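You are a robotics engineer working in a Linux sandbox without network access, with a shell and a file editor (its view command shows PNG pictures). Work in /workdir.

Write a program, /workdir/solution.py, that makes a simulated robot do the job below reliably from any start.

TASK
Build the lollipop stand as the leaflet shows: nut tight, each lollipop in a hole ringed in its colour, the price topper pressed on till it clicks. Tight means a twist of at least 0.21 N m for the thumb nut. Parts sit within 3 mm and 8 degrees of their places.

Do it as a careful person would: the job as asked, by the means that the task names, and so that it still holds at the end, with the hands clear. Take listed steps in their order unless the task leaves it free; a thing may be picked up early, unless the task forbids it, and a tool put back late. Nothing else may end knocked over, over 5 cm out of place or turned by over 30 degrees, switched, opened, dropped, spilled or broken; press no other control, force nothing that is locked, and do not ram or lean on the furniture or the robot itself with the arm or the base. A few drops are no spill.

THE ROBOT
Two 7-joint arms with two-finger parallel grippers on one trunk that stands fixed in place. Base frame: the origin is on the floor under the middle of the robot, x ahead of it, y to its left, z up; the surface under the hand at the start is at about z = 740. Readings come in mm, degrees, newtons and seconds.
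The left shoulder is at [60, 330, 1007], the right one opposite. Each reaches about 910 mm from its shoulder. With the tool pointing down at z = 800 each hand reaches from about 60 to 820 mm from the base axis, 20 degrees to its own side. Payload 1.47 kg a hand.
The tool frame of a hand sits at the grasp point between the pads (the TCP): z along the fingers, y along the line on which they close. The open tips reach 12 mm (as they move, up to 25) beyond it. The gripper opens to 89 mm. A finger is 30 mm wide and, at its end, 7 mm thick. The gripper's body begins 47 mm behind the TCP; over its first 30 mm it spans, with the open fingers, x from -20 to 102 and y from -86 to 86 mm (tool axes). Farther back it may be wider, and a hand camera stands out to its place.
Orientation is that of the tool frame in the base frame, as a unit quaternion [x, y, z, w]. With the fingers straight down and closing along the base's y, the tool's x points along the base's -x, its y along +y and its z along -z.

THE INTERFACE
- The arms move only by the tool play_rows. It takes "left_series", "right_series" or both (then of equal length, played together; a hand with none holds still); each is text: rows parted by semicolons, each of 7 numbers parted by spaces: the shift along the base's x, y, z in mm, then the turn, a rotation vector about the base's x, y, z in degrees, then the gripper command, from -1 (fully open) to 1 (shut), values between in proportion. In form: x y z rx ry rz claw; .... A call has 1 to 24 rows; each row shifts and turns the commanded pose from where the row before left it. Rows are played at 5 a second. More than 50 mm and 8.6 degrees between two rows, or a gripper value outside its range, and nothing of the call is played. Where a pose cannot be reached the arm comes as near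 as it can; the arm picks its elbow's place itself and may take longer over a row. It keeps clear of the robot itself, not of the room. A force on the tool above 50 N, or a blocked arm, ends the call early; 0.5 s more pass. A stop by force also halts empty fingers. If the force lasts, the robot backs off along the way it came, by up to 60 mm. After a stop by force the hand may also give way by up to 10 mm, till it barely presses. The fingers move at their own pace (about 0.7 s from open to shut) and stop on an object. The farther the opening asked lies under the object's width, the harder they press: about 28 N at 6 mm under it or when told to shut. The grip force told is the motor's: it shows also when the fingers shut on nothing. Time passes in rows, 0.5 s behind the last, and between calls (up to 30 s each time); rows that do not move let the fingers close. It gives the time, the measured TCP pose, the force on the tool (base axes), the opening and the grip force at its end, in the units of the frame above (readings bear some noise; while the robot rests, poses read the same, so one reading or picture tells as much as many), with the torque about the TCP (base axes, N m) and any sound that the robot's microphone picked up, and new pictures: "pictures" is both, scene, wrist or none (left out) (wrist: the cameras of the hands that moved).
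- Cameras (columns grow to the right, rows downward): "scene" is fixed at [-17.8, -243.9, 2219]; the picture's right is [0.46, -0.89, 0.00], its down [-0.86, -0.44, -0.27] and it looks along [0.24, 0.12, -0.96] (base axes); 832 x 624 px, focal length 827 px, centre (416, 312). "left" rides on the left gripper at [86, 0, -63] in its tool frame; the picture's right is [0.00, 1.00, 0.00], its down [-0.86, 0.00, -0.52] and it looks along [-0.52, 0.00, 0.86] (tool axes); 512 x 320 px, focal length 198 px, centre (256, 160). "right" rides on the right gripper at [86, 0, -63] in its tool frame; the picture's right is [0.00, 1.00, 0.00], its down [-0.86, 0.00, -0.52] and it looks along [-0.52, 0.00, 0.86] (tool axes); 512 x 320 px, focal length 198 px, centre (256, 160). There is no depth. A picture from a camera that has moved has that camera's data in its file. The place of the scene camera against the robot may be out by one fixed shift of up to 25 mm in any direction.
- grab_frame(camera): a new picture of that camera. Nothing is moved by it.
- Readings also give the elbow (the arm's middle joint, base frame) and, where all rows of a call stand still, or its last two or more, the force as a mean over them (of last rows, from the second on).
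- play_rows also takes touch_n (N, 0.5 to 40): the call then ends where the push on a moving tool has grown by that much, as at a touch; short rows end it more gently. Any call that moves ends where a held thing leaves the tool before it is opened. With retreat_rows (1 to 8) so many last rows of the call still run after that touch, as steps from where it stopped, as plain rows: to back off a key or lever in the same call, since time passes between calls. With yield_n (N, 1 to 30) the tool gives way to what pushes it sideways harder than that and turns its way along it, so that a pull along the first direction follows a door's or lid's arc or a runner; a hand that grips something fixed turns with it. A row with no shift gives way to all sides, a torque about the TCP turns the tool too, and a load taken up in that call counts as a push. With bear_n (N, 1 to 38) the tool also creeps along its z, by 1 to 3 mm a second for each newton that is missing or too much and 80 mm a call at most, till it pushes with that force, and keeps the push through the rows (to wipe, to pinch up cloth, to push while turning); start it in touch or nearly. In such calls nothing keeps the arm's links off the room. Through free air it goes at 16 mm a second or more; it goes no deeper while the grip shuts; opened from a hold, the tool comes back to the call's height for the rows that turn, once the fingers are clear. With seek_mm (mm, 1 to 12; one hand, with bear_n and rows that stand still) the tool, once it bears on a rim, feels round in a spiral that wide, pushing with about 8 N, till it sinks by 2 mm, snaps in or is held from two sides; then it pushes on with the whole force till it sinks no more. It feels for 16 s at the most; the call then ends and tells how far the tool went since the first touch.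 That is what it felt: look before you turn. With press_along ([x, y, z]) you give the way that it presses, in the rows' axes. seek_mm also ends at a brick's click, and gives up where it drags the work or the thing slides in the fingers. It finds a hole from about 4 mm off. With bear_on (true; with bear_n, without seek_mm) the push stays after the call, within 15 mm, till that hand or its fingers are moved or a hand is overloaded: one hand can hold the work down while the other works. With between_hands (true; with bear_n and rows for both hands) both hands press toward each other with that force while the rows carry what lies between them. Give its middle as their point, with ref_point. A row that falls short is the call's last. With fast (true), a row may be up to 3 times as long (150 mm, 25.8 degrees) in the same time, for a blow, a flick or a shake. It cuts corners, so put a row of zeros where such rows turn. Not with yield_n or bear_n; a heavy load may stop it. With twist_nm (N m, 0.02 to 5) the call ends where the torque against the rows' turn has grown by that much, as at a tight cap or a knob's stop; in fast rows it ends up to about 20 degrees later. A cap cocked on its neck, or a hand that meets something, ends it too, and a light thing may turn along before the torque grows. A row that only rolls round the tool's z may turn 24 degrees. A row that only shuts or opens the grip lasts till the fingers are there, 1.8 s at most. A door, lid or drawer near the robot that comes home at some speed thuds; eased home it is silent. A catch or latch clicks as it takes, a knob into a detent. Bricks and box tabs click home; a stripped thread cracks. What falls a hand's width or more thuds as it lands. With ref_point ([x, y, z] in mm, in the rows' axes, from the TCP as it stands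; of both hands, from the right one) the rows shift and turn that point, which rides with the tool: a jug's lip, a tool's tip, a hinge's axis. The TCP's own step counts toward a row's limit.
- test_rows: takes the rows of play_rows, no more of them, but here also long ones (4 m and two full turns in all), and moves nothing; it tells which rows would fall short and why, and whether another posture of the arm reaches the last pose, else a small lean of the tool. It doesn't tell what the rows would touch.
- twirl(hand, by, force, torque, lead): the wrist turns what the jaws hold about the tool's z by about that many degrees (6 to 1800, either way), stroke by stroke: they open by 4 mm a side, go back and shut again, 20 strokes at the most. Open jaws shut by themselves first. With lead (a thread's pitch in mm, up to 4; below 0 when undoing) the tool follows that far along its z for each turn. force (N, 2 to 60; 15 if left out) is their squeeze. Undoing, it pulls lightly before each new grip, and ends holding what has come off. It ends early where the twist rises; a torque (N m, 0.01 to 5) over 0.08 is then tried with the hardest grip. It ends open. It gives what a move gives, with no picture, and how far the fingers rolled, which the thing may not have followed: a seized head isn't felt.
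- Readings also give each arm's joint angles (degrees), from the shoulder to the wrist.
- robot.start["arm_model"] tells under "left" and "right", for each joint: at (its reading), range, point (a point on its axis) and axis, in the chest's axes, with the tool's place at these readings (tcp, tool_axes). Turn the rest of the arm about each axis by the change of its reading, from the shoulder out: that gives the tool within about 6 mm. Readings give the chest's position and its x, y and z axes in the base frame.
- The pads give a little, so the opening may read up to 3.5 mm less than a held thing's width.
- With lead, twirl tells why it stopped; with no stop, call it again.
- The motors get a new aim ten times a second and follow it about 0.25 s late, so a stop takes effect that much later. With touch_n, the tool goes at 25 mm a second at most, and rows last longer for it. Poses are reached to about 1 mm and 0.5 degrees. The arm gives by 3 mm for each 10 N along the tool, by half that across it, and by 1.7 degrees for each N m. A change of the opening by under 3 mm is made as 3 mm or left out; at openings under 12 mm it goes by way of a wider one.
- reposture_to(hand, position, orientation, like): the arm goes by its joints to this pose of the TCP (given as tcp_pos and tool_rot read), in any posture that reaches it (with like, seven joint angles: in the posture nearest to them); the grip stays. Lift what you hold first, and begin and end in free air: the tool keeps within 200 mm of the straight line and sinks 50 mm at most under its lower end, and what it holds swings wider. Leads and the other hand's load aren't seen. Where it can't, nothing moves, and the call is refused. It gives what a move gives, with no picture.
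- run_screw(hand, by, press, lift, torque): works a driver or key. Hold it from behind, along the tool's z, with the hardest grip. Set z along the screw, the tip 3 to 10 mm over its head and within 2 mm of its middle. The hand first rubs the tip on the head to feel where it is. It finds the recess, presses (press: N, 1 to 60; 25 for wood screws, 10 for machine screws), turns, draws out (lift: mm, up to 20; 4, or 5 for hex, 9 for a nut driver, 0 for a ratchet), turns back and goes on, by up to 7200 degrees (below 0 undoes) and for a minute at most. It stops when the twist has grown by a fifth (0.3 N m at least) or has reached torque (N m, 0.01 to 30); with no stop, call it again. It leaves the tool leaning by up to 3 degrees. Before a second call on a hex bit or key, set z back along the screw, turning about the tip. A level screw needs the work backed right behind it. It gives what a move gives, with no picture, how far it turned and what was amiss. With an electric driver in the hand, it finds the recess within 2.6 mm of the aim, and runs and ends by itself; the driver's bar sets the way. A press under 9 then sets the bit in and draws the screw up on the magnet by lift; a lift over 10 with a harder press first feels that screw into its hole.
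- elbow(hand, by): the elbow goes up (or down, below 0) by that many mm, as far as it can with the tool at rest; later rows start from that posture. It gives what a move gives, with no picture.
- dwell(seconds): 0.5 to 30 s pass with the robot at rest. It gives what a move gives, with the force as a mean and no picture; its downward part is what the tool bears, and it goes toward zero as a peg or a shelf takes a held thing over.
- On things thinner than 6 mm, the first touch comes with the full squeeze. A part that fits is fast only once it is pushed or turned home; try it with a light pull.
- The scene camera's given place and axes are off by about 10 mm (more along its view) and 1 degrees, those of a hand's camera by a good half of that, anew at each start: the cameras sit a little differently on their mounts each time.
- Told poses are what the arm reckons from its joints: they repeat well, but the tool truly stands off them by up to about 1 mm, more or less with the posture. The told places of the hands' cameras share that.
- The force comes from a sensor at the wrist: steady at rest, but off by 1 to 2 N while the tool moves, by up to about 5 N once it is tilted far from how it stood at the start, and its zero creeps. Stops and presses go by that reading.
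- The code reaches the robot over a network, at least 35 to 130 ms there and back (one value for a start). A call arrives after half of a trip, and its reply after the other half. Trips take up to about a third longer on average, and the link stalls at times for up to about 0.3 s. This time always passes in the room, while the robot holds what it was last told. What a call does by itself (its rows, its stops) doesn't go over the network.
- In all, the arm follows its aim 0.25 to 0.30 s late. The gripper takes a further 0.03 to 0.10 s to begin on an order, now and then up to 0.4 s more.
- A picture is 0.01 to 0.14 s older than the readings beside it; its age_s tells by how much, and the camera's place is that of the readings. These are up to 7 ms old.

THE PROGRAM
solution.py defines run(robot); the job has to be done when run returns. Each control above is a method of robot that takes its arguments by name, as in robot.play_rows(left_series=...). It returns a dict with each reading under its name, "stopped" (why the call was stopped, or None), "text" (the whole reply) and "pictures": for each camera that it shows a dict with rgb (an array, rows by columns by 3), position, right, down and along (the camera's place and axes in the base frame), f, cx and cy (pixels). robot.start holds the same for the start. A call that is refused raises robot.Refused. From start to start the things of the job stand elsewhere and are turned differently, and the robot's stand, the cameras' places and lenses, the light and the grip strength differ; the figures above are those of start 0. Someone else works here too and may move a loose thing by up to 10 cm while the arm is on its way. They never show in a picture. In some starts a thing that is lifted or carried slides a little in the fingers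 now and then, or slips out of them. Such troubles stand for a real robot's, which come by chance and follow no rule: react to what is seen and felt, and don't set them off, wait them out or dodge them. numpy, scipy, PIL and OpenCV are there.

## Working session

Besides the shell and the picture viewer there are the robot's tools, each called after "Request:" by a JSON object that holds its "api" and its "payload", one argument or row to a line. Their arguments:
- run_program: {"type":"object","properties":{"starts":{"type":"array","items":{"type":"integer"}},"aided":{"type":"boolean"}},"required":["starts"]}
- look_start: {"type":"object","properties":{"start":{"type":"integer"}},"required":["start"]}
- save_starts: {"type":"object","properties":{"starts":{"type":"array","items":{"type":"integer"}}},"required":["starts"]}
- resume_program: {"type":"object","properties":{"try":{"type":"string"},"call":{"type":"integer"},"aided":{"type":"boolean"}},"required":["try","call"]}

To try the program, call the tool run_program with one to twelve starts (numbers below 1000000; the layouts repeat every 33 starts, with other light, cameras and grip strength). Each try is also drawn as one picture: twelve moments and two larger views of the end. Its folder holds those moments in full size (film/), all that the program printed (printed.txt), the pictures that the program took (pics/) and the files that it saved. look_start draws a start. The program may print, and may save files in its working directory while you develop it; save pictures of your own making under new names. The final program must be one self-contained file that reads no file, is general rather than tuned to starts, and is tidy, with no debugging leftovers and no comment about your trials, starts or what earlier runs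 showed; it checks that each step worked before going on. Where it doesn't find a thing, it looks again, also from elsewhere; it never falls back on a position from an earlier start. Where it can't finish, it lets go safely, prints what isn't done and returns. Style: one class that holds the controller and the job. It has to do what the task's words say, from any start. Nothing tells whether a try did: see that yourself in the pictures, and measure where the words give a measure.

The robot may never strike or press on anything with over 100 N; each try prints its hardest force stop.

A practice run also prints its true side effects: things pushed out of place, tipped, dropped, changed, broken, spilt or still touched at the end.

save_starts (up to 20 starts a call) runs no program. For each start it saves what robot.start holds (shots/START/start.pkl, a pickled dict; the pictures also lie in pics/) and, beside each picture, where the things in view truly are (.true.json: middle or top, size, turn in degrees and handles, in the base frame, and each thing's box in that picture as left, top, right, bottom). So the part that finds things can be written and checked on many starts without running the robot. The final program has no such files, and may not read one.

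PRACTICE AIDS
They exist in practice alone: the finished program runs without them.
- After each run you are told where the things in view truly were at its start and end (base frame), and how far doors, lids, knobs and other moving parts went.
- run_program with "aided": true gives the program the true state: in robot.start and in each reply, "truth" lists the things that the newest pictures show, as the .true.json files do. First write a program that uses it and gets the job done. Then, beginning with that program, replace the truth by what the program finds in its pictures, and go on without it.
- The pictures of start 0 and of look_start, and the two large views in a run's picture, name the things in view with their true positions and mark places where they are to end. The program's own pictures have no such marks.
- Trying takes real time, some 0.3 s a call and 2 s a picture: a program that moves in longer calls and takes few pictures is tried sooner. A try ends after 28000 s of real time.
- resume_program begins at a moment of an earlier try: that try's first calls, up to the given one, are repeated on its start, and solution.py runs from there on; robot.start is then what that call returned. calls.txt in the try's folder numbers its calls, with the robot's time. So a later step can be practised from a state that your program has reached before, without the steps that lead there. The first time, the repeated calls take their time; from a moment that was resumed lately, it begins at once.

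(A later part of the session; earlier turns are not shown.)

```bash
cd /workdir && cat lg; grep -n -B14 -A2 'SETBACK' runs/032_start92/log.txt | cut -c1-240; cat dev/lab.py
```

```text
#!/bin/bash
# lg RUN FROM TO [grep]: log lines between two call numbers
awk -v a=$2 -v b=$3 '{ if ($1 ~ /^[0-9]+$/) n=$1+0 } n>=a && n<=b' /workdir/runs/$1*/log.txt | sed -E 's/ J\[[^]]*\] e[0-9]+//g; s/ M\[[^]]*\]//g; s/press_along=\[0, 0, -1\]//; s/stopped in row.*TOUCH/T/; s/ +/ /g; s/mounts .*//' | grep -E "${4:-.}" | cut -c1-${W:-190}
61-    38   84.2  r9 touch_n=4  l [390.7,-9.4,786.8] g29.2 F[-0.8,-0.4,0.7] M[0.06,-0.05,-0.02] J[55,32,3,106,-31,68,-33] e1228 stopped in row 6 (left hand): TOUCH
62-   => lower ['spacer[ 6.9 -0.  32.8] yaw-106.3 s0.62'] cpu0.0
63-    39   85.1  r1   l [390.7,-9.4,786.8] g50.5 F[-0.5,-0.7,0.2] J[55,32,3,106,-31,68,-33] e1228 
64-    40   87.3  r8  [pic] l [389.8,-9.6,961.6] g50.5 F[-0.2,-0.3,-0.1] J[55,17,5,98,-28,89,-43] e1271 
65-## check_stand left @40
66-   => check_stand foot[394.9   3.4 740. ] yaw38.2 s0.94 cpu0.0
67-# thread large tier 38 (30,34) @40
68-## sight_stand left @40
69-   => sight_stand foot[394.9   3.4 740. ] yaw38.2 s0.94 (foot[394.9   3.4 740. ] yaw38.2 s0.94) [-2.8 -0.3  8.7  0.6 -0.2 -0.3] cpu0.0
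70-## pick large tier[552.8 212.9 740. ] yaw0.2 s0.91 grasp(left [545.6 204.4 788.6] lean[ 23.  -19.3   0. ] yaw50 o50 w32.0 c0.1) @40
71-    43   96.7  r10  [pic] l [545.4,204.6,863.5] g50.5 F[-0.6,-0.4,0.5] J[32,11,-9,126,-42,43,-74] e1285 
72-    44   97.5  r1   l [546.1,203.8,820.7] g50.5 F[-0.5,-0.8,-0.2] J[35,16,-13,127,-45,37,-70] e1274 
73-    45   99.5  r7 touch_n=5  l [546.1,204.2,788.6] g50.5 F[-0.4,-0.3,0.0] M[0.05,-0.07,0.0] J[35,21,-13,127,-48,33,-66] e1262 
74-    46  100.7  r1   l [546.1,204.2,788.7] g22.4 F[-0.4,-0.4,0.1] J[35,21,-13,127,-48,33,-66] e1262 
75:!! SETBACK the fingers did not close on the large tier
76-# free_hands @46
77-    47  101.6  r1   l [546.1,204.2,788.7] g37.5 F[-0.4,-0.4,0.1] J[35,21,-13,127,-48,33,-66] e1262 
--
454-   356  788.1  r2   r [470.3,-3.5,905.9] g24.8 F[-0.3,-0.4,-0.2] J[19,14,21,111,-7,55,44] e1280 
455-   357  789.1  r2   r [470.0,-3.0,899.9] g24.8 F[-0.5,-0.1,-0.3] J[19,14,21,112,-7,54,44] e1279 
456-   358  790.1  r2   r [473.1,-3.4,899.8] g24.8 F[-0.2,-0.3,-0.2] J[19,15,21,111,-7,54,44] e1278 
457-   359  791.0  r2   r [474.5,-3.7,899.5] g24.8 F[-0.3,-0.1,0.3] J[19,15,21,111,-7,54,44] e1277 
458-   360  793.7  r11 touch_n=3  r [475.2,-3.3,880.2] g24.8 F[-0.5,-0.5,-0.2] M[0.06,-0.1,0.02] J[19,17,20,112,-8,51,44] e1274 stopped in row 11 (right hand): TOUCH
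459-   361  794.7  r1   r [475.1,-3.3,880.2] g38.1 F[-0.4,-0.1,-0.2] J[19,17,20,112,-8,51,44] e1274 
460-   362  796.0  r4  [pic] r [473.9,-3.5,925.7] g38.1 F[-0.4,-0.6,-0.1] J[19,13,21,109,-6,58,43] e1281 
461-# plant green @362
462-## pick green[ 356.7 -230.7  752.5] az-151 el-7 s0.68 grasp(left [ 319.5 -251.3  766.5] lean[0. 0. 0.] yaw-151 o16 w4.0 c3.9) @362
463-   364  804.5  r14   r [306.1,-560.0,1040.4] g38.1 F[-0.1,-0.3,-0.2] J[-14,-30,-22,131,-12,78,4] e1284 
464-   366  810.0  r21  [pic] l [320.0,-254.2,842.0] g44.0 F[0.0,-0.5,-1.2] J[-73,-64,110,77,60,78,66] e1118 
465-   367  811.2  r1   l [320.0,-254.2,842.2] g15.9 F[0.1,-0.4,-1.2] J[-73,-64,110,77,60,78,66] e1118 
466-   368  812.1  r1   l [318.5,-254.7,799.6] g15.9 F[0.3,-0.6,-1.2] J[-73,-67,112,79,63,74,64] e1102 
467-   369  813.7  r7 touch_n=5  l [318.8,-255.0,786.1] g15.9 F[-0.2,-0.6,-0.9] M[0.09,0.01,0.02] J[-73,-68,113,79,64,73,64] e1096 stopped in row 5 (left hand): TOUCH
468:!! SETBACK the fingers met something on their way to the green
469-# free_hands @369
470-   370  814.7  r1   l [318.8,-255.1,785.9] g30.8 F[-0.1,-0.3,-1.1] J[-73,-68,113,79,64,73,64] e1096 
import pickle,glob,time,sys
for _f in sorted(glob.glob('/workdir/src/[a-l]_*.py')): exec(compile(open(_f).read(),_f,'exec'))
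np.set_printoptions(precision=2,suppress=True,linewidth=170)
def rec_view(p,mount=np.zeros(6)):
    h=p['hand']; st=p['st']
    return make_view(p,h,(np.array(st[h+'_tcp_pos']),Rotation.from_quat(st[h+'_tool_rot']).as_matrix()),st[h+'_finger_gap'],mount)
def load_survey(s):
    D=pickle.load(open(sorted(glob.glob(f'/workdir/runs/01[5-7]_start{s}/views.pkl'))[-1],'rb'))
    V=[rec_view(p) for p in D['views']]
    bal={h:table_colour([v for v in V[:12] if v.hand==h]) for h in HANDS}
    for v in V: find_tones(v,bal[v.hand])
    return V,D
def draw(view,things,scale=1,extra=None):
    im=cv2.resize(view.rgb.clip(0,255).astype(np.uint8),None,fx=scale,fy=scale,interpolation=cv2.INTER_CUBIC)
    for t in things:
        for tone,pts,out in outline(view,t):
            for q in ((project(view,pts)+0.5)*scale-0.5):
                if 0<=q[0]<im.shape[1]-1 and 0<=q[1]<im.shape[0]-1: im[int(round(q[1])),int(round(q[0]))]=(0,0,255)
        if getattr(t,'kind','') in ('red','green','yellow'):
            a,b=((project(view,t.place+np.outer([60,82.5],t.rot[:,2]))+0.5)*scale-0.5).round().astype(int)
            cv2.line(im,tuple(map(int,a)),tuple(map(int,b)),(255,0,255),1)
    if extra is not None:
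        for q in ((project(view,extra)+0.5)*scale-0.5):
            if 0<=q[0]<im.shape[1]-1 and 0<=q[1]<im.shape[0]-1: im[int(round(q[1])),int(round(q[0]))]=(255,0,255)
    return im
def crop(view,things,point,mm,size=300,extra=None):
    c=project(view,point); d=((point-view.place)@view.rot)[2]; sc=size/(2*mm*view.f/d)
    M=np.array([[sc,0,size/2-sc*c[0]],[0,sc,size/2-sc*c[1]]]); im=cv2.warpAffine(np.float32(view.rgb),M,(size,size),flags=cv2.INTER_CUBIC).clip(0,255).astype(np.uint8)
    def dots(P,col):
        for q in project(view,P)*sc+M[:,2]:
            if 0<=q[0]<size-1 and 0<=q[1]<size-1: im[int(q[1]):int(q[1])+2,int(q[0]):int(q[0])+2]=col
    for t in things:
        for tone,pts,out in outline(view,t): dots(pts,(0,0,255))
        if getattr(t,'kind','') in ('red','green','yellow'): dots(t.place+np.outer([30,45,60,82.5],t.rot[:,2]),(255,0,255))
    if extra is not None: dots(extra,(0,255,255))
    return im
def sheet(ims,cols,f='/workdir/tmp/a.png'):
    ims=list(ims); ims+= [np.zeros_like(ims[0])]*(-len(ims)%cols)
    cv2.imwrite(f,np.vstack([np.hstack(ims[i:i+cols]) for i in range(0,len(ims),cols)])[...,::-1])
def edge_cost(views,t,reach=3):
    E=[];n=0
    for v in views:
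        for part,p,o in outline(v,t):
            ok=visible(v,p)
            if ok.sum()<3: continue
            off,good,sl=find_edges(v,part.tone,p[ok],o[ok],reach); E.append(off[good]/norm(sl[good]))
    return np.concatenate(E)
def solve_dims(views,t,build,d,refit,reach=4,n=6):
    d=np.array(d,float)
    def cost(d):
        t.parts=build(d); e=edge_cost(views,t,reach); return np.mean(np.log1p((e/0.8)**2))
    from scipy.optimize import minimize
    for it in range(n):
        d=minimize(cost,d,method='Nelder-Mead',options=dict(maxfev=25*len(d),initial_simplex=np.vstack([d,d+1.5*np.eye(len(d))]))).x
        c=cost(d); refit()
    return d,c
CAL0={'left':np.array([-1.09,2.97,12.08,.624,-.082,.589]),'right':np.array([2.8,1.6,5.35,.11,-.353,.275])}
def load_shots(run):
    V=[]
    for f in sorted(glob.glob('/workdir/runs/%s*/shot*.pkl'%run)):
        p=pickle.load(open(f,'rb')); v=rec_view(p,CAL0[p['hand']]); v.tag=p['tag']; mount_view(v,CAL0[v.hand]); V.append(v)
    for h in HANDS:
        W=[v for v in V if v.hand==h]
        if W:
            bal=table_colour(W)
            for v in W: find_tones(v,bal)
    return V
def found_pts(v,t,reach=3):
    E=[]
    for part,p,o in outline(v,t):
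        ok=visible(v,p)
        if ok.sum()<3: continue
        off,good,sl=find_edges(v,part.tone,p[ok],o[ok],reach); n=sl.copy(); sc=norm(n[:,:2]); n[:,2]=0
        E.append((p[ok]+(off/sc**2)[:,None]*n@v.rot.T)[good])
    return np.concatenate(E) if E else None
VERBOSE=False
CALIBRATING=('foot','large tier','small tier','block','spacer','collar','nut')
def survey(V):
    m={h:np.zeros(6) for h in HANDS}
    big=detect(V,('foot','large tier','block'),WHOLE_TABLE,rough=True)
    for t in big: t.views=V
    fit(big,(14,8,5,3,2),m)
    T=big+detect(V,[k for k in SEARCH],WHOLE_TABLE,big)
    fit([t for t in T if t.kind in CALIBRATING],(3,2),m)
    for t in T:
        if t.kind in COLOURS: fit_lollipop(t,(3,2))
        elif t.kind not in CALIBRATING: fit([t],(3,2))
    return T,m
def compare(T,truth):
    out=[]; seen=set()
    for t in truth:
        k={'stand foot':'foot','thumb nut':'nut','price topper':'topper'}.get(t['name'],t['name'].replace(' lollipop','')); c=vec(*t['centre'])
        P=[x.place+35*x.rot[:,2] if k in COLOURS else x.place+UP*t['size'][2]/2 for x in T if x.kind==k]
        if not P: out.append((k,'MISSING')); continue
        i=np.argmin(norm(np.array(P)-c)); e=P[i]-c
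        if norm(e)>3: out.append((k,c.astype(int).tolist(),e.round(1).tolist()))
    return out

def fat(d): return None if d is None else altered(make_thing(d['kind'],d['place'],d['rot']),**{k:v for k,v in d.items() if k!='kind'})
def run_dir(run): return sorted(glob.glob('/workdir/runs/%s*'%run))[-1]
def recs(run):
    f=open(run_dir(run)+'/views.pkl','rb'); R=[]
    while True:
        try: R.append(pickle.load(f))
        except EOFError: return R
def snap(run,n):
    fs=sorted(glob.glob(run_dir(run)+'/snap*.pkl')); f=[f for f in fs if int(f[-8:-4])<=n][-1]; S=pickle.load(open(f,'rb'))
    return SimpleNamespace(n=S['n'],loose=[fat(t) for t in S['loose']],stack=[fat(t) for t in S['stack']],planted={k:fat(t) for k,t in S['planted'].items()},raw=S,**S['plain'])
def rview(run,n,hand=None,mount=None):
    R=recs(run); r=[r for r in R if r['n']==n and hand in (None,r['hand'])][-1]
    bal=[q['balance'] for q in R if q['hand']==r['hand'] and q['balance'] is not None]
    bal=bal[-1] if bal else snap(run,9999).balance[r['hand']]
    if mount is None: mount=r['mount'] if r['mount'].any() else snap(run,9999).mounts[r['hand']]
    v=make_view(dict(r['pic'],rgb=cv2.imread(r['file'].replace('/pics/','/v/'))[...,::-1]),r['hand'],r['tool'],r['gap'],mount); find_tones(v,bal); v.held=fat(r['held']); v.n=n; v.gap=r['gap']
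    return v
```

```bash
cd /workdir && cat > tmp/t7.py <<'EOF'
import re,glob,numpy as np
rows=[]
for f in sorted(glob.glob('/workdir/runs/0[23]*/log.txt')):
    L=open(f).read().split('\n')
    if int(f.split('/')[3][:3])<25: continue
    for i,l in enumerate(L):
        m=re.match(r'#+ pick (\D+)\[.*grasp\((\w+) \[([^\]]*)\].* o(\d+) w([\d.]+) c([\d.]+)',l)
        if not m: continue
        z=float(m[3].split()[2])
        for j in range(i+1,min(i+40,len(L))):
            if '=> pick' in L[j] or 'SETBACK' in L[j]: break
            if 'touch_n=5' in L[j]:
                zz=float(re.search(r' [lr] \[([^\]]*)\]',L[j])[1].split(',')[2])
                res=next(x for x in L[j:] if '=> pick' in x or 'SETBACK' in x)
                rows.append((zz-z,'TOUCH' in L[j],m[1],m[5],float(m[6]),res.strip()[:60] if 'SETBACK' in res else 'ok',f.split('/')[3],L[j].split()[0])); break
d=np.array([r[0] for r in rows]); print(len(d),np.percentile(d,[1,10,50,90,99]))
for r in sorted(rows,key=lambda r:-r[0])[:22]: print(round(r[0],1),*r[1:])
print()
for r in sorted(rows,key=lambda r:-r[4])[:25]: print(round(r[0],1),*r[1:])
EOF
python tmp/t7.py
```

```text
690 [-1.611 -1.1   -0.3    0.8    2.5  ]
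40.3 True green 4.0 0.3 !! SETBACK the fingers met something on their way to the gre 028_start60 480
19.7 True green 4.0 2.9 !! SETBACK the fingers met something on their way to the gre 028_start59 371
19.6 True green 4.0 3.9 !! SETBACK the fingers met something on their way to the gre 032_start92 369
12.5 True yellow 4.0 2.1 !! SETBACK the fingers met something on their way to the yel 028_start59 647
3.2 True red 25.0 4.3 !! SETBACK the fingers met something on their way to the red 025_start40 231
2.6 False topper 25.0 0.4 ok 025_start49 636
2.5 False red 25.0 3.8 ok 032_start73 295
2.5 False red 4.0 14.7 !! SETBACK the fingers did not close on the red 032_start97 295
2.4 False topper 25.0 0.4 ok 032_start75 588
2.2 False green 4.0 2.1 ok 028_start63 396
2.2 False yellow 4.0 2.6 ok 032_start75 552
2.1 False red 4.0 1.6 ok 032_start73 255
1.9 True green 4.0 8.4 ok 028_start59 458
1.9 False green 4.0 0.3 ok 032_start84 344
1.7 False red 4.0 6.5 ok 028_start55 211
1.7 False red 4.0 0.3 ok 028_start55 388
1.7 False red 4.0 0.3 ok 032_start73 217
1.7 False red 4.0 0.7 !! SETBACK the red has slipped out of the right hand 032_start91 256
1.6 False green 4.0 0.6 !! SETBACK the green has slipped out of the left hand 028_start61 371
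1.6 False yellow 4.0 0.3 ok 028_start61 523
1.5 False red 4.0 0.3 ok 028_start51 144
1.5 False red 4.0 0.3 ok 028_start63 219

-0.4 False red 4.0 20.7 ok 032_start97 315
0.6 False topper 14.0 15.3 ok 025_start49 606
2.5 False red 4.0 14.7 !! SETBACK the fingers did not close on the red 032_start97 295
1.2 True red 4.0 12.7 ok 028_start62 295
0.6 False red 4.0 12.4 ok 032_start72 249
-1.1 False red 4.0 11.9 ok 026_start52 315
-0.3 False green 25.0 11.8 ok 028_start62 477
-0.3 False red 4.0 11.5 ok 028_start63 287
-1.1 False yellow 25.0 11.0 ok 028_start40 828
0.6 False green 4.0 10.8 ok 028_start60 547
-1.2 False green 4.0 10.4 ok 032_start84 413
-0.7 False green 4.0 10.3 ok 028_start51 474
-0.7 False green 4.0 9.8 ok 025_start49 398
0.3 True topper 14.0 9.5 ok 028_start58 46
0.6 False topper 14.0 9.5 ok 032_start91 52
-0.3 False red 4.0 9.3 ok 028_start60 449
-0.6 False red 4.0 9.2 ok 028_start65 254
0.3 False red 4.0 9.0 ok 028_start63 251
0.2 False red 4.0 8.9 ok 028_start62 260
-0.6 False yellow 25.0 8.8 ok 028_start51 655
-1.1 False yellow 25.0 8.5 ok 032_start84 648
1.9 True green 4.0 8.4 ok 028_start59 458
-0.9 False red 4.0 8.0 ok 028_start58 295
-0.8 False red 4.0 7.4 ok 025_start54 245
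0.5 False red 25.0 7.2 ok 025_start51 260
```

```bash
cd /workdir && cat src/b_models.py src/c_vision.py
```

```text
# ------------------------------------------------------------------ shapes

def polygon(radius, sides=None):
    """The corners of a regular polygon round a circle, with a flat toward x."""
    sides = sides or 4 * int(np.clip(radius / 2.2, 5, 18))
    return heading((np.arange(sides) + 0.5) * 360 / sides) * radius / np.cos(np.pi / sides)


def oblong(length, width):
    return polygon(0.5, 4) * vec(length, width, 0)


def prism_edges(corners, low, high, spacing, bevel=(0, 0)):
    """Points on a convex prism's edges, with the edge's direction and the normals of the faces that meet there.

    A bevel cuts the top edge back by its width and height."""
    rims = [corners + low * UP, corners + (high - bevel[1]) * UP]
    if bevel[0]:
        rims.append(corners - bevel[0] * unit(corners) + high * UP)
    sides = np.roll(corners, -1, 0) - corners
    walls = [unit(np.cross(sides, upper - lower + 1e-3 * UP)) for lower, upper in zip(rims, rims[1:])]
    faces = [np.tile(-UP, (len(corners), 1)), *walls, np.tile(UP, (len(corners), 1))]
    lines = [line for k, rim in enumerate(rims) for line in zip(rim, np.roll(rim, -1, 0), faces[k], faces[k + 1])]
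    if high - low > 3:
        lines += [line for k, wall in enumerate(walls) for line in zip(*rims[k:k + 2], wall, np.roll(wall, 1, 0))]
    rows = []
    for a, b, face, other in lines:
        count = max(1, round(norm(b - a) / spacing))
        rows += [(a + (k + 0.5) / count * (b - a), unit(b - a), face, other) for k in range(count)]
    return np.array(rows).transpose(1, 0, 2)


def prism(tone, corners, low, high, at=(0, 0, 0), axes=np.eye(3), spacing=3.0, bevel=(0, 0), trust=1.0):
    """A part of a model: a convex outline drawn out along the z of some axes."""
    edges = prism_edges(corners, low, high, spacing, bevel) @ axes.T
    edges[0] += at
    return SimpleNamespace(tone=tone, trust=trust, edges=lambda eye: edges)


def spot(tone, radius, z, at=(0, 0, 0), trust=1.0):
    """A part of a model: a level disc."""
    return prism(tone, polygon(radius), z, z, at, trust=trust)


def ball(tone, radius):
    """A part of a model: a sphere round the origin."""
    circle = prism_edges(polygon(radius, 36), 0, 0, 5)

    def edges(eye):
        nearness = (radius / norm(eye)) ** 2
        facing = circle @ np.vstack([across(unit(eye)), unit(eye)])
        facing[0] = facing[0] * np.sqrt(1 - nearness) + nearness * eye
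        return facing
    return SimpleNamespace(tone=tone, trust=1.0, edges=edges)


def beads(points, radius=0.0):
    """Points with a radius each; solids are sets of these."""
    points = np.reshape(points, (-1, 3))
    return np.c_[points, np.full(len(points), radius)]


def rod(start, end, radius):
    return beads(np.linspace(start, end, int(norm(np.subtract(end, start)) / 3) + 2), radius)


def drum(radius, low, high, step=5.0):
    """Beads on the wall and the top of an upright cylinder."""
    hoops = [(radius, z) for z in np.linspace(low, high, int((high - low) / 8) + 2)]
    hoops += [(r, high) for r in np.arange(radius - 1.4 * step, 0, -1.4 * step)]
    return beads(np.concatenate([r * heading(np.linspace(0, 360, int(6.3 * r / step) + 3)) + z * UP for r, z in hoops]))


def slab(length, width, z, step=5.0):
    """Beads on a level rectangle."""
    x, y = (np.linspace(-size / 2, size / 2, int(size / step) + 2) for size in (length, width))
    return beads(np.stack(np.meshgrid(x, y, z), -1))


def placed(solid, place, rot=np.eye(3)):
    return np.c_[solid[:, :3] @ rot.T + place, solid[:, 3]]


def box_corners(low, high):
    return np.stack(np.meshgrid(*zip(low, high)), -1).reshape(-1, 3)


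# -------------------------------------------------------------- the things

TABLE = 740.0
COLOURS = ("red", "green", "yellow")
LYING = (*COLOURS, "topper")
FIXTURES = ("block", "peg block", "leaflet")
# The small round parts, which may tip onto their rims when they fall: radius and height.
SLEEVES = {"spacer": (15, 22), "collar": (16, 9), "nut": (14.7, 14)}
HEAD, STICK, HOLE_DEPTH = 12.5, 82.5, 12.5
RESTING = -np.degrees(np.arcsin((HEAD - 2) / (STICK - 2)))
STUD, POST_TOP = 168.0, 176.0
SIGN = 70.0
RINGS = {"large tier": [(COLOURS[k % 2], 80 * heading(45.0 * k) + 16 * UP) for k in range(8)],
         "small tier": [("yellow", 42 * heading(45.0 + 90 * k) + 16 * UP) for k in range(4)]}
FACING_Y = turn(-90 * EX)
LEANING = turn(18 * EY)

# How far a fit may move a thing: along x, y and z, and about them.
ROUND = vec(30, 30, 0.05, 0.02, 0.02, 0.02)
FLAT = vec(30, 30, 0.05, 0.02, 0.02, 20)
LOOSE = vec(30, 30, 30, 30, 30, 30)
ROLLING = vec(30, 30, 10, 0.02, 0.02, 0.02)


def tier(name, radius, height):
    parts = [prism("wood", polygon(radius + 0.5), -1, 16, spacing=8, trust=0.02)]
    parts += [spot(colour, 9.25, 0, at) for colour, at in RINGS[name]]
    return parts, np.r_[drum(radius, 0, 16), drum(16, 16, height)], FLAT


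def lollipop(colour):
    return [ball(colour, HEAD - 0.7)], np.r_[beads(0 * UP, HEAD), rod(15 * UP, 20 * UP, 5), rod(24 * UP, 80.5 * UP, 2)], ROLLING


# Each kind's parts as they look, its solid, and its slack. Upright things have their origin on the table,
# a lollipop in its head with z along the stick, the topper in its socket's mouth with z toward the sign.
MODELS = {
    "foot": ([prism("red", polygon(67.5), 0, 9, spacing=6)],
             np.r_[drum(68, 0, 13), rod(16 * UP, 128 * UP, 7), rod(128 * UP, 172 * UP, 4.5)], ROUND),
    "large tier": tier("large tier", 92, 42),
    "small tier": tier("small tier", 56, 38),
    "block": ([prism("wood", oblong(310, 95), 0, 23, spacing=8, trust=0.1)]
              + [prism("dark", oblong(4.5, 4.5), 23, 23, (x, y, 0), trust=0.5)
                 for x in np.arange(-137.5, 140, 55) for y in (-30, 30)],
              np.r_[slab(310, 95, 23), slab(310, 95, 12, 7)], FLAT),
    "peg block": ([prism("wood", oblong(58.5, 58.5), 0, 11, trust=0.1)],
                  np.r_[slab(58.5, 58.5, 11), rod(14 * UP, 21 * UP, 4)], FLAT),
    "leaflet": ([prism("pale", oblong(1, 416), 0, 310, axes=LEANING, spacing=12, trust=0.01),
                 prism("pale", oblong(185, 416), 0, 1, (92, 0, 0), spacing=12, trust=0.01)],
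                placed(slab(320, 420, 0, 12) + vec(-160, 0, 0, 2), 0 * UP, LEANING @ turn(90 * EY)), FLAT),
    "topper": ([prism("yellow", polygon(12.5, 28), 0, 14, bevel=(2, 2)), prism("yellow", polygon(4), 16, 41),
                prism("yellow", polygon(28.2), -2.2, 2.2, SIGN * UP, FACING_Y)],
               np.r_[drum(12.5, 0, 14), rod(14 * UP, 42 * UP, 4), placed(drum(26, 0, 0) + vec(0, 0, 0, 2.3), SIGN * UP, FACING_Y)],
               LOOSE),
    "spacer": ([prism("red", polygon(15), 0, 22), spot("dark", 7.7, 22)], drum(15, 0, 22), ROUND),
    "collar": ([spot("pale", 16, 9), spot("dark", 4.3, 9)], drum(16, 0, 9), ROUND),
    "nut": ([prism("black", polygon(14.7), 0, 14)], drum(15, 0, 14), ROUND),
    **{colour: lollipop(colour) for colour in COLOURS},
}


def make_thing(kind, place, rot=np.eye(3), views=()):
    parts, solid, slack = MODELS[kind]
    return SimpleNamespace(kind=kind, place=np.array(place, float), rot=rot, parts=parts, solid=solid, slack=slack,
                           views=list(views), sighted=0, support=0.0, stick=1.0)


def altered(thing, **changes):
    return SimpleNamespace(**{**vars(thing), **changes})


def tipped(thing):
    return thing.kind in SLEEVES and thing.rot[2, 2] < 0.5


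def on_socket(thing):
    return thing.kind == "topper" and thing.rot[2, 2] > 0.9


def solid_of(things):
    return np.concatenate([np.zeros((0, 4))] + [placed(t.solid, t.place, t.rot) for t in things])


def distance(thing, other):
    return cKDTree(solid_of([thing])[:, :3]).query(solid_of([other])[:, :3])[0].min()


# ------------------------------------------------------------- the gripper

FINGER_BOXES = 8
CAMERA = vec(86, 0, -63)
MOUNT_SLACK = vec(5, 5, 12, 0.6, 0.6, 0.6)


def tip_reach(gap):
    """How far the finger tips stand out beyond the TCP."""
    return np.interp(gap, [0, 20, 35, 50, 70, FULL_GAP], [25, 25, 24, 22, 18, 12])


def gripper_boxes(gap):
    """Boxes round the gripper, in the tool frame, each as its low and its high corner."""
    inner, tip = gap / 2, tip_reach(gap)
    finger = [((-15, inner, tip - 12), (15, inner + 7, tip)),
              ((-15, inner, tip - 34), (15, inner + 13.5, tip - 12)),
              ((-16, inner, tip - 52), (16, inner + 24, tip - 34)),
              ((-19, inner, -75), (19, min(inner + 52, 86), tip - 52))]
    mirrored = [((low[0], -high[1], low[2]), (high[0], -low[1], high[2])) for low, high in finger]
    body = [((-21, -53, -80), (36, 53, -47)), ((-30, -55, -115), (38, 55, -80)), ((-45, -55, -260), (45, 55, -115)),
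            ((-58, -17, -119), (-30, 17, -81)), ((36, -17, -125), (90, 17, -85)), ((71, -18, -97), (113, 18, -60))]
    return np.array(finger + mirrored + body, float)


# ---------------------------------------------------------------- pictures

def ramp(value, low, high):
    return np.clip((value - low) / (high - low), 0, 1)


def log_colours(rgb):
    """Redness, yellowness and brightness of each pixel, on log scales."""
    red, green, blue = np.log(cv2.GaussianBlur(rgb.astype(np.float32), (0, 0), 0.6) + 6).transpose(2, 0, 1)
    return np.dstack([red - green, green - blue, (red + green + blue) / 3])


def make_view(picture, hand, tool, gap, mount):
    """A hand camera's picture, with the pose of the tool when it was taken and the fingers masked out."""
    told = Rotation.from_matrix(np.array([picture["right"], picture["down"], picture["along"]]).T).as_matrix()
    view = SimpleNamespace(hand=hand, tool=tool, told=(np.array(picture["position"]), told), f=picture["f"],
                           centre=vec(picture["cx"], picture["cy"]) - 0.5, rgb=np.array(picture["rgb"], np.uint8),
                           clear=np.full(picture["rgb"].shape[:2], 255, np.uint8))
    mount_view(view, mount)
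    margin = 0.7 if mount.any() else 3.0
    for low, high in gripper_boxes(gap)[:FINGER_BOXES]:
        paint_out(view.clear, view, tool[0] + box_corners(low - margin, high + margin) @ tool[1].T)
    return view


def paint_out(layer, view, points, border=1):
    """Sets a picture layer to zero over the hull of some points."""
    points = points[(points - view.place) @ view.rot[:, 2] > 15]
    if len(points) > 2:
        hull = cv2.convexHull(np.round(project(view, points)).astype(np.int32))
        cv2.fillConvexPoly(layer, hull, 0)
        cv2.polylines(layer, [hull], True, 0, border)


def behind(view, things):
    """The view without what these things hide."""
    clear = view.clear.copy()
    for thing in things:
        for _, points, _ in outline(view, thing):
            paint_out(clear, view, points, 5)
    return altered(view, clear=clear)


def in_frame(view, place, rot):
    """The view with its camera's pose given in another frame."""
    return altered(view, place=(view.place - place) @ rot, rot=rot.T @ view.rot)


def mount_view(view, mount):
    """Corrects a view's camera pose by a mounting error: a shift and a turn in the camera's axes."""
    place, rot = view.told
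    view.place, view.rot = place + rot @ mount[:3], rot @ turn(mount[3:])


def table_colour(views):
    """The table's redness and yellowness as one camera sees it."""
    points = grid_points(vec(380, -550), vec(680, 650), 8, TABLE)
    colours = [255 * sample(log_colours(v.rgb), project(v, points))[visible(v, points)] for v in views]
    return np.median(np.concatenate(colours), 0)[:2]


def find_tones(view, balance):
    """Gives a view a map, from 0 to 1, of each tone that things can have."""
    colours = log_colours(view.rgb)
    a, b = colours[..., 0] - np.float32(balance[0]), colours[..., 1] - np.float32(balance[1])
    plain = 1 - ramp(np.hypot(a, b), 0.045, 0.1)
    lit = colours[..., 2][(plain > 0.9) & (colours[..., 2] > 4.3)]
    light = colours[..., 2] - np.float32(np.median(lit) if len(lit) > 3000 else 4.9)
    grey = 1 - ramp(np.abs(a), 0.15, 0.3)
    red, yellow = ramp(a - np.maximum(b, 0), 0.15, 0.45), ramp(b - a, 0.17, 0.5) * ramp(a, -0.12, -0.02)
    dark = ramp(-light, 0.55, 0.95)
    shade = np.clip(cv2.medianBlur(np.uint8(40 * colours[..., 2]), 17) / 40 - colours[..., 2], 0, 0.4)
    wood, table = ramp(a, 0.04, 0.11) * ramp(b, 0.04, 0.13) * (1 - red) * (1 - yellow), plain * (1 - dark)
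    tones = {
        "red": red, "yellow": yellow, "green": ramp(-a, 0.05, 0.35) * ramp(b, -0.05, 0.1),
        "wood": wood, "table": table, "ground": np.maximum(wood, table),
        "pale": np.maximum(ramp(-b, 0.02, 0.08), ramp(light, 0.3, 0.45)) * grey * (1 - dark),
        "black": dark * grey * (1 - ramp(b, 0.1, 0.3)), "dark": dark,
        "stick": 1 - ramp(b + np.maximum(a, 0) - shade, 0.0, 0.35),
        "white": ramp(np.clip(light, -0.5, 0.5) - 3 * np.clip(b, -0.2, 0.3) - 2 * np.clip(np.abs(a), 0.1, 0.3), -1, 1),
    }
    view.tones = {tone: np.uint8(255 * level + 0.5) for tone, level in tones.items()}


def project(view, points):
    local = (points - view.place) @ view.rot
    return view.centre + view.f * np.clip(local[..., :2] / np.maximum(local[..., 2:], 1e-3), -50, 50)


def sample(layer, pixels):
    """A picture layer's values at pixels, as shares of 255; zero outside the picture."""
    shape = pixels.shape[:-1]
    count = int(np.prod(shape))
    padded = np.zeros((count // 1024 + 1, 1024, 2), np.float32)
    padded.reshape(-1, 2)[:count] = pixels.reshape(-1, 2)
    values = cv2.remap(layer, padded, None, cv2.INTER_LINEAR)
    return values.reshape(-1, *layer.shape[2:])[:count].reshape(*shape, *layer.shape[2:]) / np.float32(255)


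def visible(view, points):
    return sample(view.clear, project(view, points)) > 0.99


def grid_points(low, high, step, z):
    x, y = np.meshgrid(np.arange(low[0], high[0], step), np.arange(low[1], high[1], step), indexing="ij")
    return np.dstack([x, y, np.full_like(x, z)])


def shown(views, tone, points):
    """How much of a tone the views show at points, as a mean over the views that have them in sight."""
    total, count = np.zeros(points.shape[:-1], np.float32), 0.0
    for view in views:
        pixels = project(view, points)
        clear = sample(view.clear, pixels)
        total, count = total + clear * sample(view.tones[tone], pixels), count + clear
    return np.float32(total / np.maximum(count, 0.7))


# ---------------------------------------------------------- fitting models

def outline(view, thing):
    """Each part of a thing with its outline in a view: points on it, and the way out of it at each."""
    eye = (view.place - thing.place) @ thing.rot
    for part in thing.parts:
        points, along, face, other = part.edges(eye)
        sight = points - eye
        rim = (np.sum(sight * face, 1) < 0) != (np.sum(sight * other, 1) < 0)
        out = np.cross(along[rim], sight[rim])
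        out *= np.sign(np.sum(out * (face + other)[rim], 1))[:, None]
        yield part, thing.place + points[rim] @ thing.rot.T, out @ thing.rot.T


def find_edges(view, tone, points, out, reach):
    """Looks across an outline, up to reach mm each way, for where a tone ends.

    Gives the offsets in pixels, which of them count, and the pixels' change for a shift of each point."""
    local, normal = (points - view.place) @ view.rot, unit((out @ view.rot)[:, :2])
    scale = view.f / local[:, 2]
    span = np.clip(reach * scale, 1.5, 14)[:, None]
    offsets = np.arange(-np.ceil(span.max()) - 3, np.ceil(span.max()) + 3.1, 0.5)
    pixels = project(view, points)[:, None] + offsets[:, None] * normal[:, None]
    colours, clear = sample(view.rgb, pixels), sample(view.clear, pixels)
    step = norm(colours[:, 7:-5] - colours[:, 5:-7])
    gate = clear[:, :-12] * clear[:, 12:]
    if tone:
        level = sample(view.tones[tone], pixels)
        gate = gate * (level[:, 1:-11] + level[:, 3:-9] - level[:, 9:-3] - level[:, 11:-1]) / 2
    offsets = offsets[6:-6]
    merit = np.sqrt(step) * np.clip(gate, 0, 0.8) ** 2 * np.maximum(1 - 0.6 * (offsets / span) ** 2, 0)
    row, rough = np.arange(len(points)), merit.argmax(1)
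    best = (step * (1 - (offsets - offsets[rough, None]) ** 2 / 9))[:, 1:-1].argmax(1) + 1
    before, peak, after = (step[row, best + k] for k in (-1, 0, 1))
    fine = np.clip((after - before) / np.maximum(2 * (2 * peak - before - after), 1e-5), -1, 1)
    slope = np.c_[normal, -np.sum(normal * local[:, :2], 1) / local[:, 2]] * scale[:, None]
    return offsets[best] + 0.5 * fine, (gate[row, rough] > 0.3) & (peak > 0.016), slope


def edge_rows(thing, reach):
    """For each part and view of a thing: the edges' offsets, and their change with the thing's and the camera's pose."""
    for view in thing.views:
        if not visible(view, thing.place + thing.solid[::len(thing.solid) // 12 + 1, :3] @ thing.rot.T).any():
            continue
        for part, points, out in outline(view, thing):
            seen = visible(view, points)
            if seen.sum() >= 3:
                offset, good, slope = find_edges(view, part.tone, points[seen], out[seen], reach)
                points, pull = points[seen], slope @ view.rot.T
                by_thing = np.c_[pull, np.radians(np.cross(points - thing.place, pull))]
                by_mount = -np.c_[slope, np.radians(np.cross((points - view.place) @ view.rot, slope))]
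                yield view.hand, offset, good * part.trust, norm(slope), by_thing, by_mount


def fit(things, reaches=(8, 4, 2, 1.5), mounts=None):
    """Moves things, each as far as its slack allows, so that their outlines lie on the edges in their views.

    With mounts, the cameras' mounting errors are fitted as well. Each thing is given its support:
    the share of its outline in sight that lies on an edge."""
    count = len(things)
    stiff = np.concatenate([t.slack for t in things] + [MOUNT_SLACK] * len(HANDS)) ** -2.0
    moved = np.zeros((count + len(HANDS), 6))
    if mounts is not None:
        moved[count:] = [mounts[h] for h in HANDS]
    for reach in reaches:
        blocks = [np.zeros((0, moved.size + 4))]
        for k, thing in enumerate(things):
            for hand, offset, trust, scale, by_thing, by_mount in edge_rows(thing, reach):
                rows = np.zeros((len(offset), *moved.shape))
                rows[:, k], rows[:, count + HANDS.index(hand)] = by_thing, by_mount * (mounts is not None)
                blocks.append(np.c_[np.full(len(offset), k), offset, trust, scale, rows.reshape(len(offset), -1)])
        table = np.concatenate(blocks)
        (owners, offsets, trusts, scales), rows = table[:, :4].T, table[:, 4:]
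        change = np.zeros(moved.size)
        for spread in np.geomspace(1, 0.25, 5):
            weight = trusts / (1 + ((offsets - rows @ change) / np.maximum(0.5, spread * reach * scales)) ** 2) ** 2
            change = np.linalg.solve(rows.T * weight @ rows + np.diag(stiff), rows.T * weight @ offsets - stiff * moved.ravel())
        close = (trusts > 0) & (np.abs(offsets - rows @ change) < np.maximum(0.9, 0.9 * scales))
        moved += change.reshape(-1, 6)
        for k, (thing, (shift, spin)) in enumerate(zip(things, change.reshape(-1, 2, 3))):
            thing.place, thing.rot = thing.place + shift, turn(spin) @ thing.rot
            thing.sighted = np.sum(owners == k)
            thing.support = close[owners == k].sum() / max(thing.sighted, 15)
        if mounts is not None:
            mounts.update(zip(HANDS, moved[count:].copy()))
            for view in (v for t in things for v in t.views):
                mount_view(view, mounts[view.hand])
    return things[0]
```

```bash
cd /workdir && cat src/d_detect.py
```

```text
# ---------------------------------------------------------- finding things

WHOLE_TABLE = (vec(140, -740), vec(1040, 860))

# How each kind is searched for: its tone, the heights and outline at which that shows, and the turns to try.
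SEARCH = {
    "foot": ("red", [9], polygon(66), [0]),
    "large tier": ("wood", [14], polygon(91), [0]),
    "block": ("wood", [20], oblong(310, 95), range(0, 180, 4)),
    "leaflet": ("pale", [2], oblong(50, 416) + 25 * EX, range(-60, 61, 3)),
    "small tier": ("wood", [14], polygon(55), [0]),
    "peg block": ("wood", [9], oblong(58, 58), range(0, 90, 10)),
    "topper": ("yellow", [5, 16, 28, SIGN], polygon(26), [0]),
    "spacer": ("red", [16], polygon(14), [0]),
    "nut": ("black", [10], polygon(13), [0]),
    "collar": ("pale", [9], polygon(15), [0]),
    **{colour: (colour, [HEAD, 24, 35], polygon(11), [0]) for colour in COLOURS},
}
COUNTS = {**dict.fromkeys(SEARCH, 1), "spacer": 2, **dict.fromkeys(COLOURS, 4)}


def blanked(views, things):
    """The views, with the tones of these things wiped out."""
    copies = []
    for view in views:
        tones = {tone: layer.copy() for tone, layer in view.tones.items()}
        for thing in things:
            printed = thing.kind in ("leaflet", "topper")
            for part, points, _ in outline(view, thing):
                for tone in (*COLOURS, "wood", "black", "pale") if printed else (part.tone,):
                    paint_out(tones[tone], view, points, 3)
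            if thing.kind in COLOURS:
                paint_out(tones[thing.kind], view, thing.place + drum(7, 10, 24)[:, :3] @ thing.rot.T, 3)
        copies.append(altered(view, tones=tones))
    return copies


def candidates(views, kind, region, count, level=TABLE):
    """The likeliest places and turns of a kind: where its tone fills its outline and the table shows round it."""
    tone, heights, corners, yaws = SEARCH[kind]
    size = norm(corners).max()
    step = 2.5 if size < 45 else 5.0
    half = int((size + 22) / step)
    best, turns, levels = -1.0, 0.0, 0.0
    for height in heights:
        grid = grid_points(*region, step, level + height)
        own, ground = shown(views, tone, grid), shown(views, "table" if tone == "wood" else "ground", grid)
        for yaw in yaws:
            inside = np.zeros((2 * half + 1, 2 * half + 1), np.uint8)
            pixels = (corners @ turn(yaw * UP).T)[:, 1::-1] / step + half
            cv2.fillConvexPoly(inside, np.round(16 * pixels).astype(np.int32), 1, shift=4)
            away = cv2.distanceTransform(1 - inside, cv2.DIST_L2, 3) * step
            band = np.float32((away > 6) & (away < 18))
            if kind == "leaflet":
                band *= (np.stack(np.indices(band.shape), -1) - half) @ heading(yaw)[:2] * step < 50
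            score = (cv2.filter2D(own, -1, inside / np.float32(inside.sum()))
                     * (0.25 + cv2.filter2D(0.75 * ground - 0.25 * own, -1, band / band.sum())))
            better = score > best
            best, turns, levels = np.maximum(score, best), np.where(better, yaw, turns), np.where(better, height, levels)
    found = []
    while len(found) < count and best.max() > 0.15:
        cell = np.unravel_index(best.argmax(), best.shape)
        found.append((vec(*grid[cell][:2], level + levels[cell]), float(turns[cell])))
        best[norm(grid - grid[cell]) < 1.8 * norm(corners).min()] = 0
    return found


def stick_merit(views, colour, head, ways):
    """How well a white stick, and the wrapper's twist at its root, show along each of some directions from a head."""
    total, count = 0.0, 1e-6
    for view in views:
        if not visible(view, head[None])[0]:
            continue
        points = head + ways[:, None] * np.r_[np.arange(28, 81, 4.0), 89, 93][:, None]
        sight = points - view.place
        aside = unit(np.cross(ways[:, None], sight)) * np.maximum(4.5, 2.6 * norm(sight) / view.f)[..., None]
        middle, left, right = (2 * sample(view.tones["white"], project(view, points + k * aside)) for k in (0, 1, -1))
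        seen = visible(view, points)
        ridge = np.clip(middle - 0.6 * np.maximum(left, right) - 0.4 * np.minimum(left, right), -0.1, 0.5) * seen
        ridge = np.minimum(ridge, np.maximum(middle - np.maximum(left, right), 0) * 3)
        twist = sample(view.tones[colour], project(view, head + ways[:, None] * vec(17, 21)[:, None])).mean(1)
        total = total + ridge[:, :-2].sum(1) - np.maximum(ridge[:, -2:], 0).sum(1) + 1.5 * twist
        count += 14
    return total / count + np.zeros(len(ways))


def directions(azimuths, elevations):
    az, el = (v.ravel() for v in np.meshgrid(azimuths, elevations))
    return heading(az) * np.cos(np.radians(el))[:, None] + UP * np.sin(np.radians(el))[:, None]


def fit_lollipop(thing, props):
    """Fits a lying lollipop's head, which rests on the table unless it is on a prop, and then finds its stick.

    The stick dips under the table's top only beyond its edge."""
    fit([thing])
    if thing.place[2] < TABLE + HEAD + 4 or norm(props[:, :3] - thing.place).min(initial=np.inf) > HEAD + 4:
        sight = unit(np.mean([unit(thing.place - v.place) for v in thing.views], 0))
        place = thing.place + sight * (TABLE + HEAD - thing.place[2]) / min(sight[2], -0.5)
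        thing = altered(fit([altered(thing, place=place, slack=ROUND)], (4, 2, 1.5)), slack=thing.slack)
    ways = directions(np.arange(0, 360, 2.0), RESTING + np.arange(-24, 49, 6))
    for _ in range(2):
        slope, tips = np.degrees(np.arcsin(ways[:, 2])), thing.place + STICK * ways
        beside = tips[:, None] * vec(1, 1, 0) + TABLE * UP + 10 * heading(np.arange(0, 360, 60.0))
        sunk = ramp(TABLE + 1.5 - tips[:, 2], 0, 2) * ramp(shown(thing.views, "ground", beside).mean(1), 0.3, 0.6)
        merit = stick_merit(thing.views, thing.kind, thing.place, ways)
        merit *= (1 - 0.15 * ramp(np.abs(slope - RESTING), 0, 5)) * (1 - 0.5 * sunk)
        best = merit.argmax()
        thing.rot, thing.stick = frame(ways[best], UP), merit[best]
        ways = directions(azimuth(ways[best]) + np.arange(-3, 3.1, 0.5), slope[best] + np.arange(-6, 6.1, 1.5))
    return thing


def fit_topper(views, near):
    """Tries the topper, lying and standing, round a place where its sign may be, and fits the likeliest."""
    rim = placed(beads(23 * heading(np.arange(0, 360, 45.0))), SIGN * UP, FACING_Y)
    socket = beads(np.r_[8 * heading(np.arange(0, 360, 90.0)) + 7 * UP, [3 * UP, 11 * UP]])
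    marks = np.r_[rim, rod(18 * UP, 38 * UP, 0)[::2], socket][:, :3] - SIGN * UP
    lying = np.array([frame(way, np.cross(UP, way)) @ turn(roll * UP)
                      for way in directions(np.arange(0, 360, 8.0), [-20, -7, 7, 20, 35]) for roll in range(0, 180, 30)])
    standing = turn(np.arange(0, 180, 10.0)[:, None] * UP)
    options = [(vec(x, y, z), lying) for x, y, z in product((-7, 0, 7), (-7, 0, 7), (5, 17, 28))]
    options += [(vec(x, y, SIGN), standing) for x, y in product(range(-24, 25, 6), repeat=2)]
    tries = []
    for shift, rots in options:
        sign = vec(near[0], near[1], TABLE) + shift
        points = sign + marks @ rots.transpose(0, 2, 1)
        merit = shown(views, "yellow", points).mean(1) - (points[..., 2].min(1) < TABLE - 6)
        tries.append((merit.max(), sign, rots[merit.argmax()]))
    tries.sort(key=lambda entry: -entry[0])
    fits = [fit([make_thing("topper", sign - SIGN * rot[:, 2], rot, views)], (10, 7, 5, 3, 2)) for _, sign, rot in tries[:4]]
    return max(fits, key=lambda t: t.support)


def fit_sleeve(views, kind, place):
    """Fits a small round part standing; if it fits badly, also lying on its rim."""
    radius, height = SLEEVES[kind]
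    fits = [fit([make_thing(kind, place, views=views)], (10, 5, 3, 2))]
    for way in heading(np.arange(0, 360, 30.0)) if fits[0].support < 0.65 else ():
        lying = make_thing(kind, fits[0].place + radius * UP - height / 2 * way, frame(way, UP), views)
        fits.append(fit([altered(lying, slack=FLAT)], (8, 5, 3, 2)))
    return max(fits, key=lambda t: t.support - 0.1 * tipped(t))


def examine(views, kind, place, yaw, rough=False, level=TABLE, props=()):
    """Fits a kind at a candidate place."""
    views = [v for v in views if visible(v, place + np.r_[0 * UP[None], SEARCH[kind][2]]).any()]
    if kind == "topper":
        return fit_topper(views, place)
    if kind in COLOURS:
        return fit_lollipop(make_thing(kind, place, views=views), solid_of([t for t in props if t.kind not in COLOURS]))
    place = vec(place[0], place[1], level)
    if kind in SLEEVES:
        return fit_sleeve(views, kind, place)
    if kind in RINGS:
        yaws = np.arange(0, 90, 2.0)
        yaw = yaws[sum(shown(views, colour, place + at @ turn(yaws[:, None] * UP).transpose(0, 2, 1))
                       for colour, at in RINGS[kind]).argmax()]
    return fit([make_thing(kind, place, turn(yaw * UP), views)], (14, 8, 5) if rough else (10, 5, 3, 2))


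def credibility(thing):
    """Above 1 where a fit is good enough to be believed; a lollipop whose stick does not show stays near that."""
    return min(thing.support / (0.25 if thing.kind == "leaflet" else 0.4), 1.01 + 2 * max(thing.stick, 0))


def vague(thing):
    return thing.stick < 0.2


def detect(views, kinds, region, known=(), rough=False):
    """Things of these kinds that the views show in a region of the table, other than the known ones."""
    found = []
    fresh = blanked(views, known)
    for kind in kinds:
        wanted = COUNTS[kind] - sum(t.kind == kind for t in known)
        kept = []
        for place, yaw in candidates(fresh, kind, region, 1 if rough else wanted + 5) if wanted > 0 else ():
            thing = examine(views, kind, place, yaw, rough, props=[*known, *found])
            if rough or credibility(thing) > 1 and len(thing.views) > 1 and all(apart(thing, t) for t in [*known, *found, *kept]):
                kept.append(thing)
            if sum(credibility(t) > 1.5 for t in kept) >= wanted:
                break
        kept = sorted(kept, key=credibility, reverse=True)[:max(wanted, 0)]
        found += kept
        fresh = blanked(fresh, kept)
    return found


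def apart(thing, other):
    """Whether two fits can be two things."""
    a, b = (t.place + 7 * (t.kind == "topper") * t.rot[:, 2] for t in (thing, other))
    return other.kind == "leaflet" or norm(a - b) > 16


def refit(thing, views):
    """A loose thing as new views show it, if it still lies about where it did; else None."""
    level = np.minimum(thing.slack, vec(30, 30, 1, 3, 3, 30))
    trial = altered(thing, views=views, slack=level)
    if thing.kind in COLOURS:
        fit([trial], (5, 3, 2, 1.5))
        way = thing.rot[:, 2]
        ways = directions(azimuth(way) + np.arange(-24, 24.1, 0.5), [np.degrees(np.arcsin(way[2]))])
        merit = stick_merit(views, thing.kind, trial.place, ways)
        trial.rot, trial.stick = frame(ways[merit.argmax()], UP), merit.max()
    else:
        fit([trial], (6, 4, 2, 1.5))
    believed = credibility(trial) > (1.4 if thing.kind in SLEEVES else 1) and trial.stick > 0.12
    return altered(trial, slack=thing.slack) if believed else None


def shows(lollipop, views):
    """Whether views show a standing lollipop's head about where it belongs; None if that place is out of their sight."""
    head = fit([altered(lollipop, views=views, slack=vec(30, 30, 1, 0.02, 0.02, 0.02))], (12, 8, 4, 2))
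    return None if head.sighted < 8 else bool(head.support > 0.25 and norm(head.place - lollipop.place) < 16)


def post_yaw(views, place):
    """The turn of the square post, from where its upright edges show."""
    yaws, offsets = np.arange(0, 90, 0.25), np.arange(-1.5, 1.55, 0.1)
    normals = heading(yaws[:, None] + np.arange(0, 360, 90))
    corners = 5 * (normals + np.roll(normals, 1, 1))
    lateral, merit = np.arange(-12, 12, 0.1), 0.0
    for view in views:
        eye = (view.place - place) * vec(1, 1, 0)
        side = np.cross(UP, unit(eye))
        points = place + lateral[:, None, None] * side + np.linspace(40, 112, 48)[:, None] * UP
        shades = np.log(sample(view.rgb, project(view, points)) + 0.04).reshape(len(lateral), 6, 8, 3).mean(2)
        edges = np.sqrt(norm(shades[6:] - shades[:-6]) + 0.01).mean(1)
        at = corners @ side * norm(eye) / (norm(eye) - corners @ unit(eye))
        inward = np.minimum(at.max(1, keepdims=True) - at, at - at.min(1, keepdims=True))
        facing = normals @ eye > 5
        weight = (inward == 0) + 0.7 * (facing & np.roll(facing, 1, 1)) * ramp(inward, 0.5, 2)
        strength = np.interp(at + offsets[:, None, None], lateral[3:-3], edges) - np.median(edges)
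        merit = merit + (strength * weight).sum(2).max(0)
    return yaws[merit.argmax()]


def held_stick(view, head, expected):
    """The direction of a held lollipop's stick, from a view in the tool frame, and how clearly its tip shows."""
    best, tone = expected, view.tones["stick"]
    for span, step in ((24, 0.6), (1.2, 0.1)):
        pitch, roll = (v.ravel() for v in np.meshgrid(*[np.arange(-span, span + step / 2, step)] * 2))
        ways = turn(np.c_[roll / 2, pitch, 0 * roll]) @ best
        shaft = head + ways[:, None] * (STICK - vec(2, 4, 6, 9, 12, 16))[:, None]
        side = unit(np.cross(ways, shaft[:, 0] - view.place))
        onward = unit(np.cross(shaft[:, 0] - view.place, side))
        end = head + STICK * ways + 2 * np.cross(ways, side) * np.sign(np.sum(np.cross(ways, side) * onward, 1))[:, None]
        flanks = sample(tone, project(view, shaft[..., None, :] + side[:, None, None] * vec(-3.2, -1, 1, 3.2)[:, None]))
        brink = sample(tone, project(view, end[:, None] + onward[:, None] * vec(-2, -1, 1, 2)[:, None]))
        ridge = np.minimum(flanks[..., 1] - flanks[..., 0], flanks[..., 2] - flanks[..., 3]).mean(1)
        drop = brink @ vec(1, 1, -1, -1) / 2
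        merit = np.sqrt(np.maximum(ridge, 0) * np.maximum(drop, 0)) * np.exp(-(norm(ways - expected) / 0.3) ** 2)
        best = ways[merit.argmax()]
    return best, merit.max()
```

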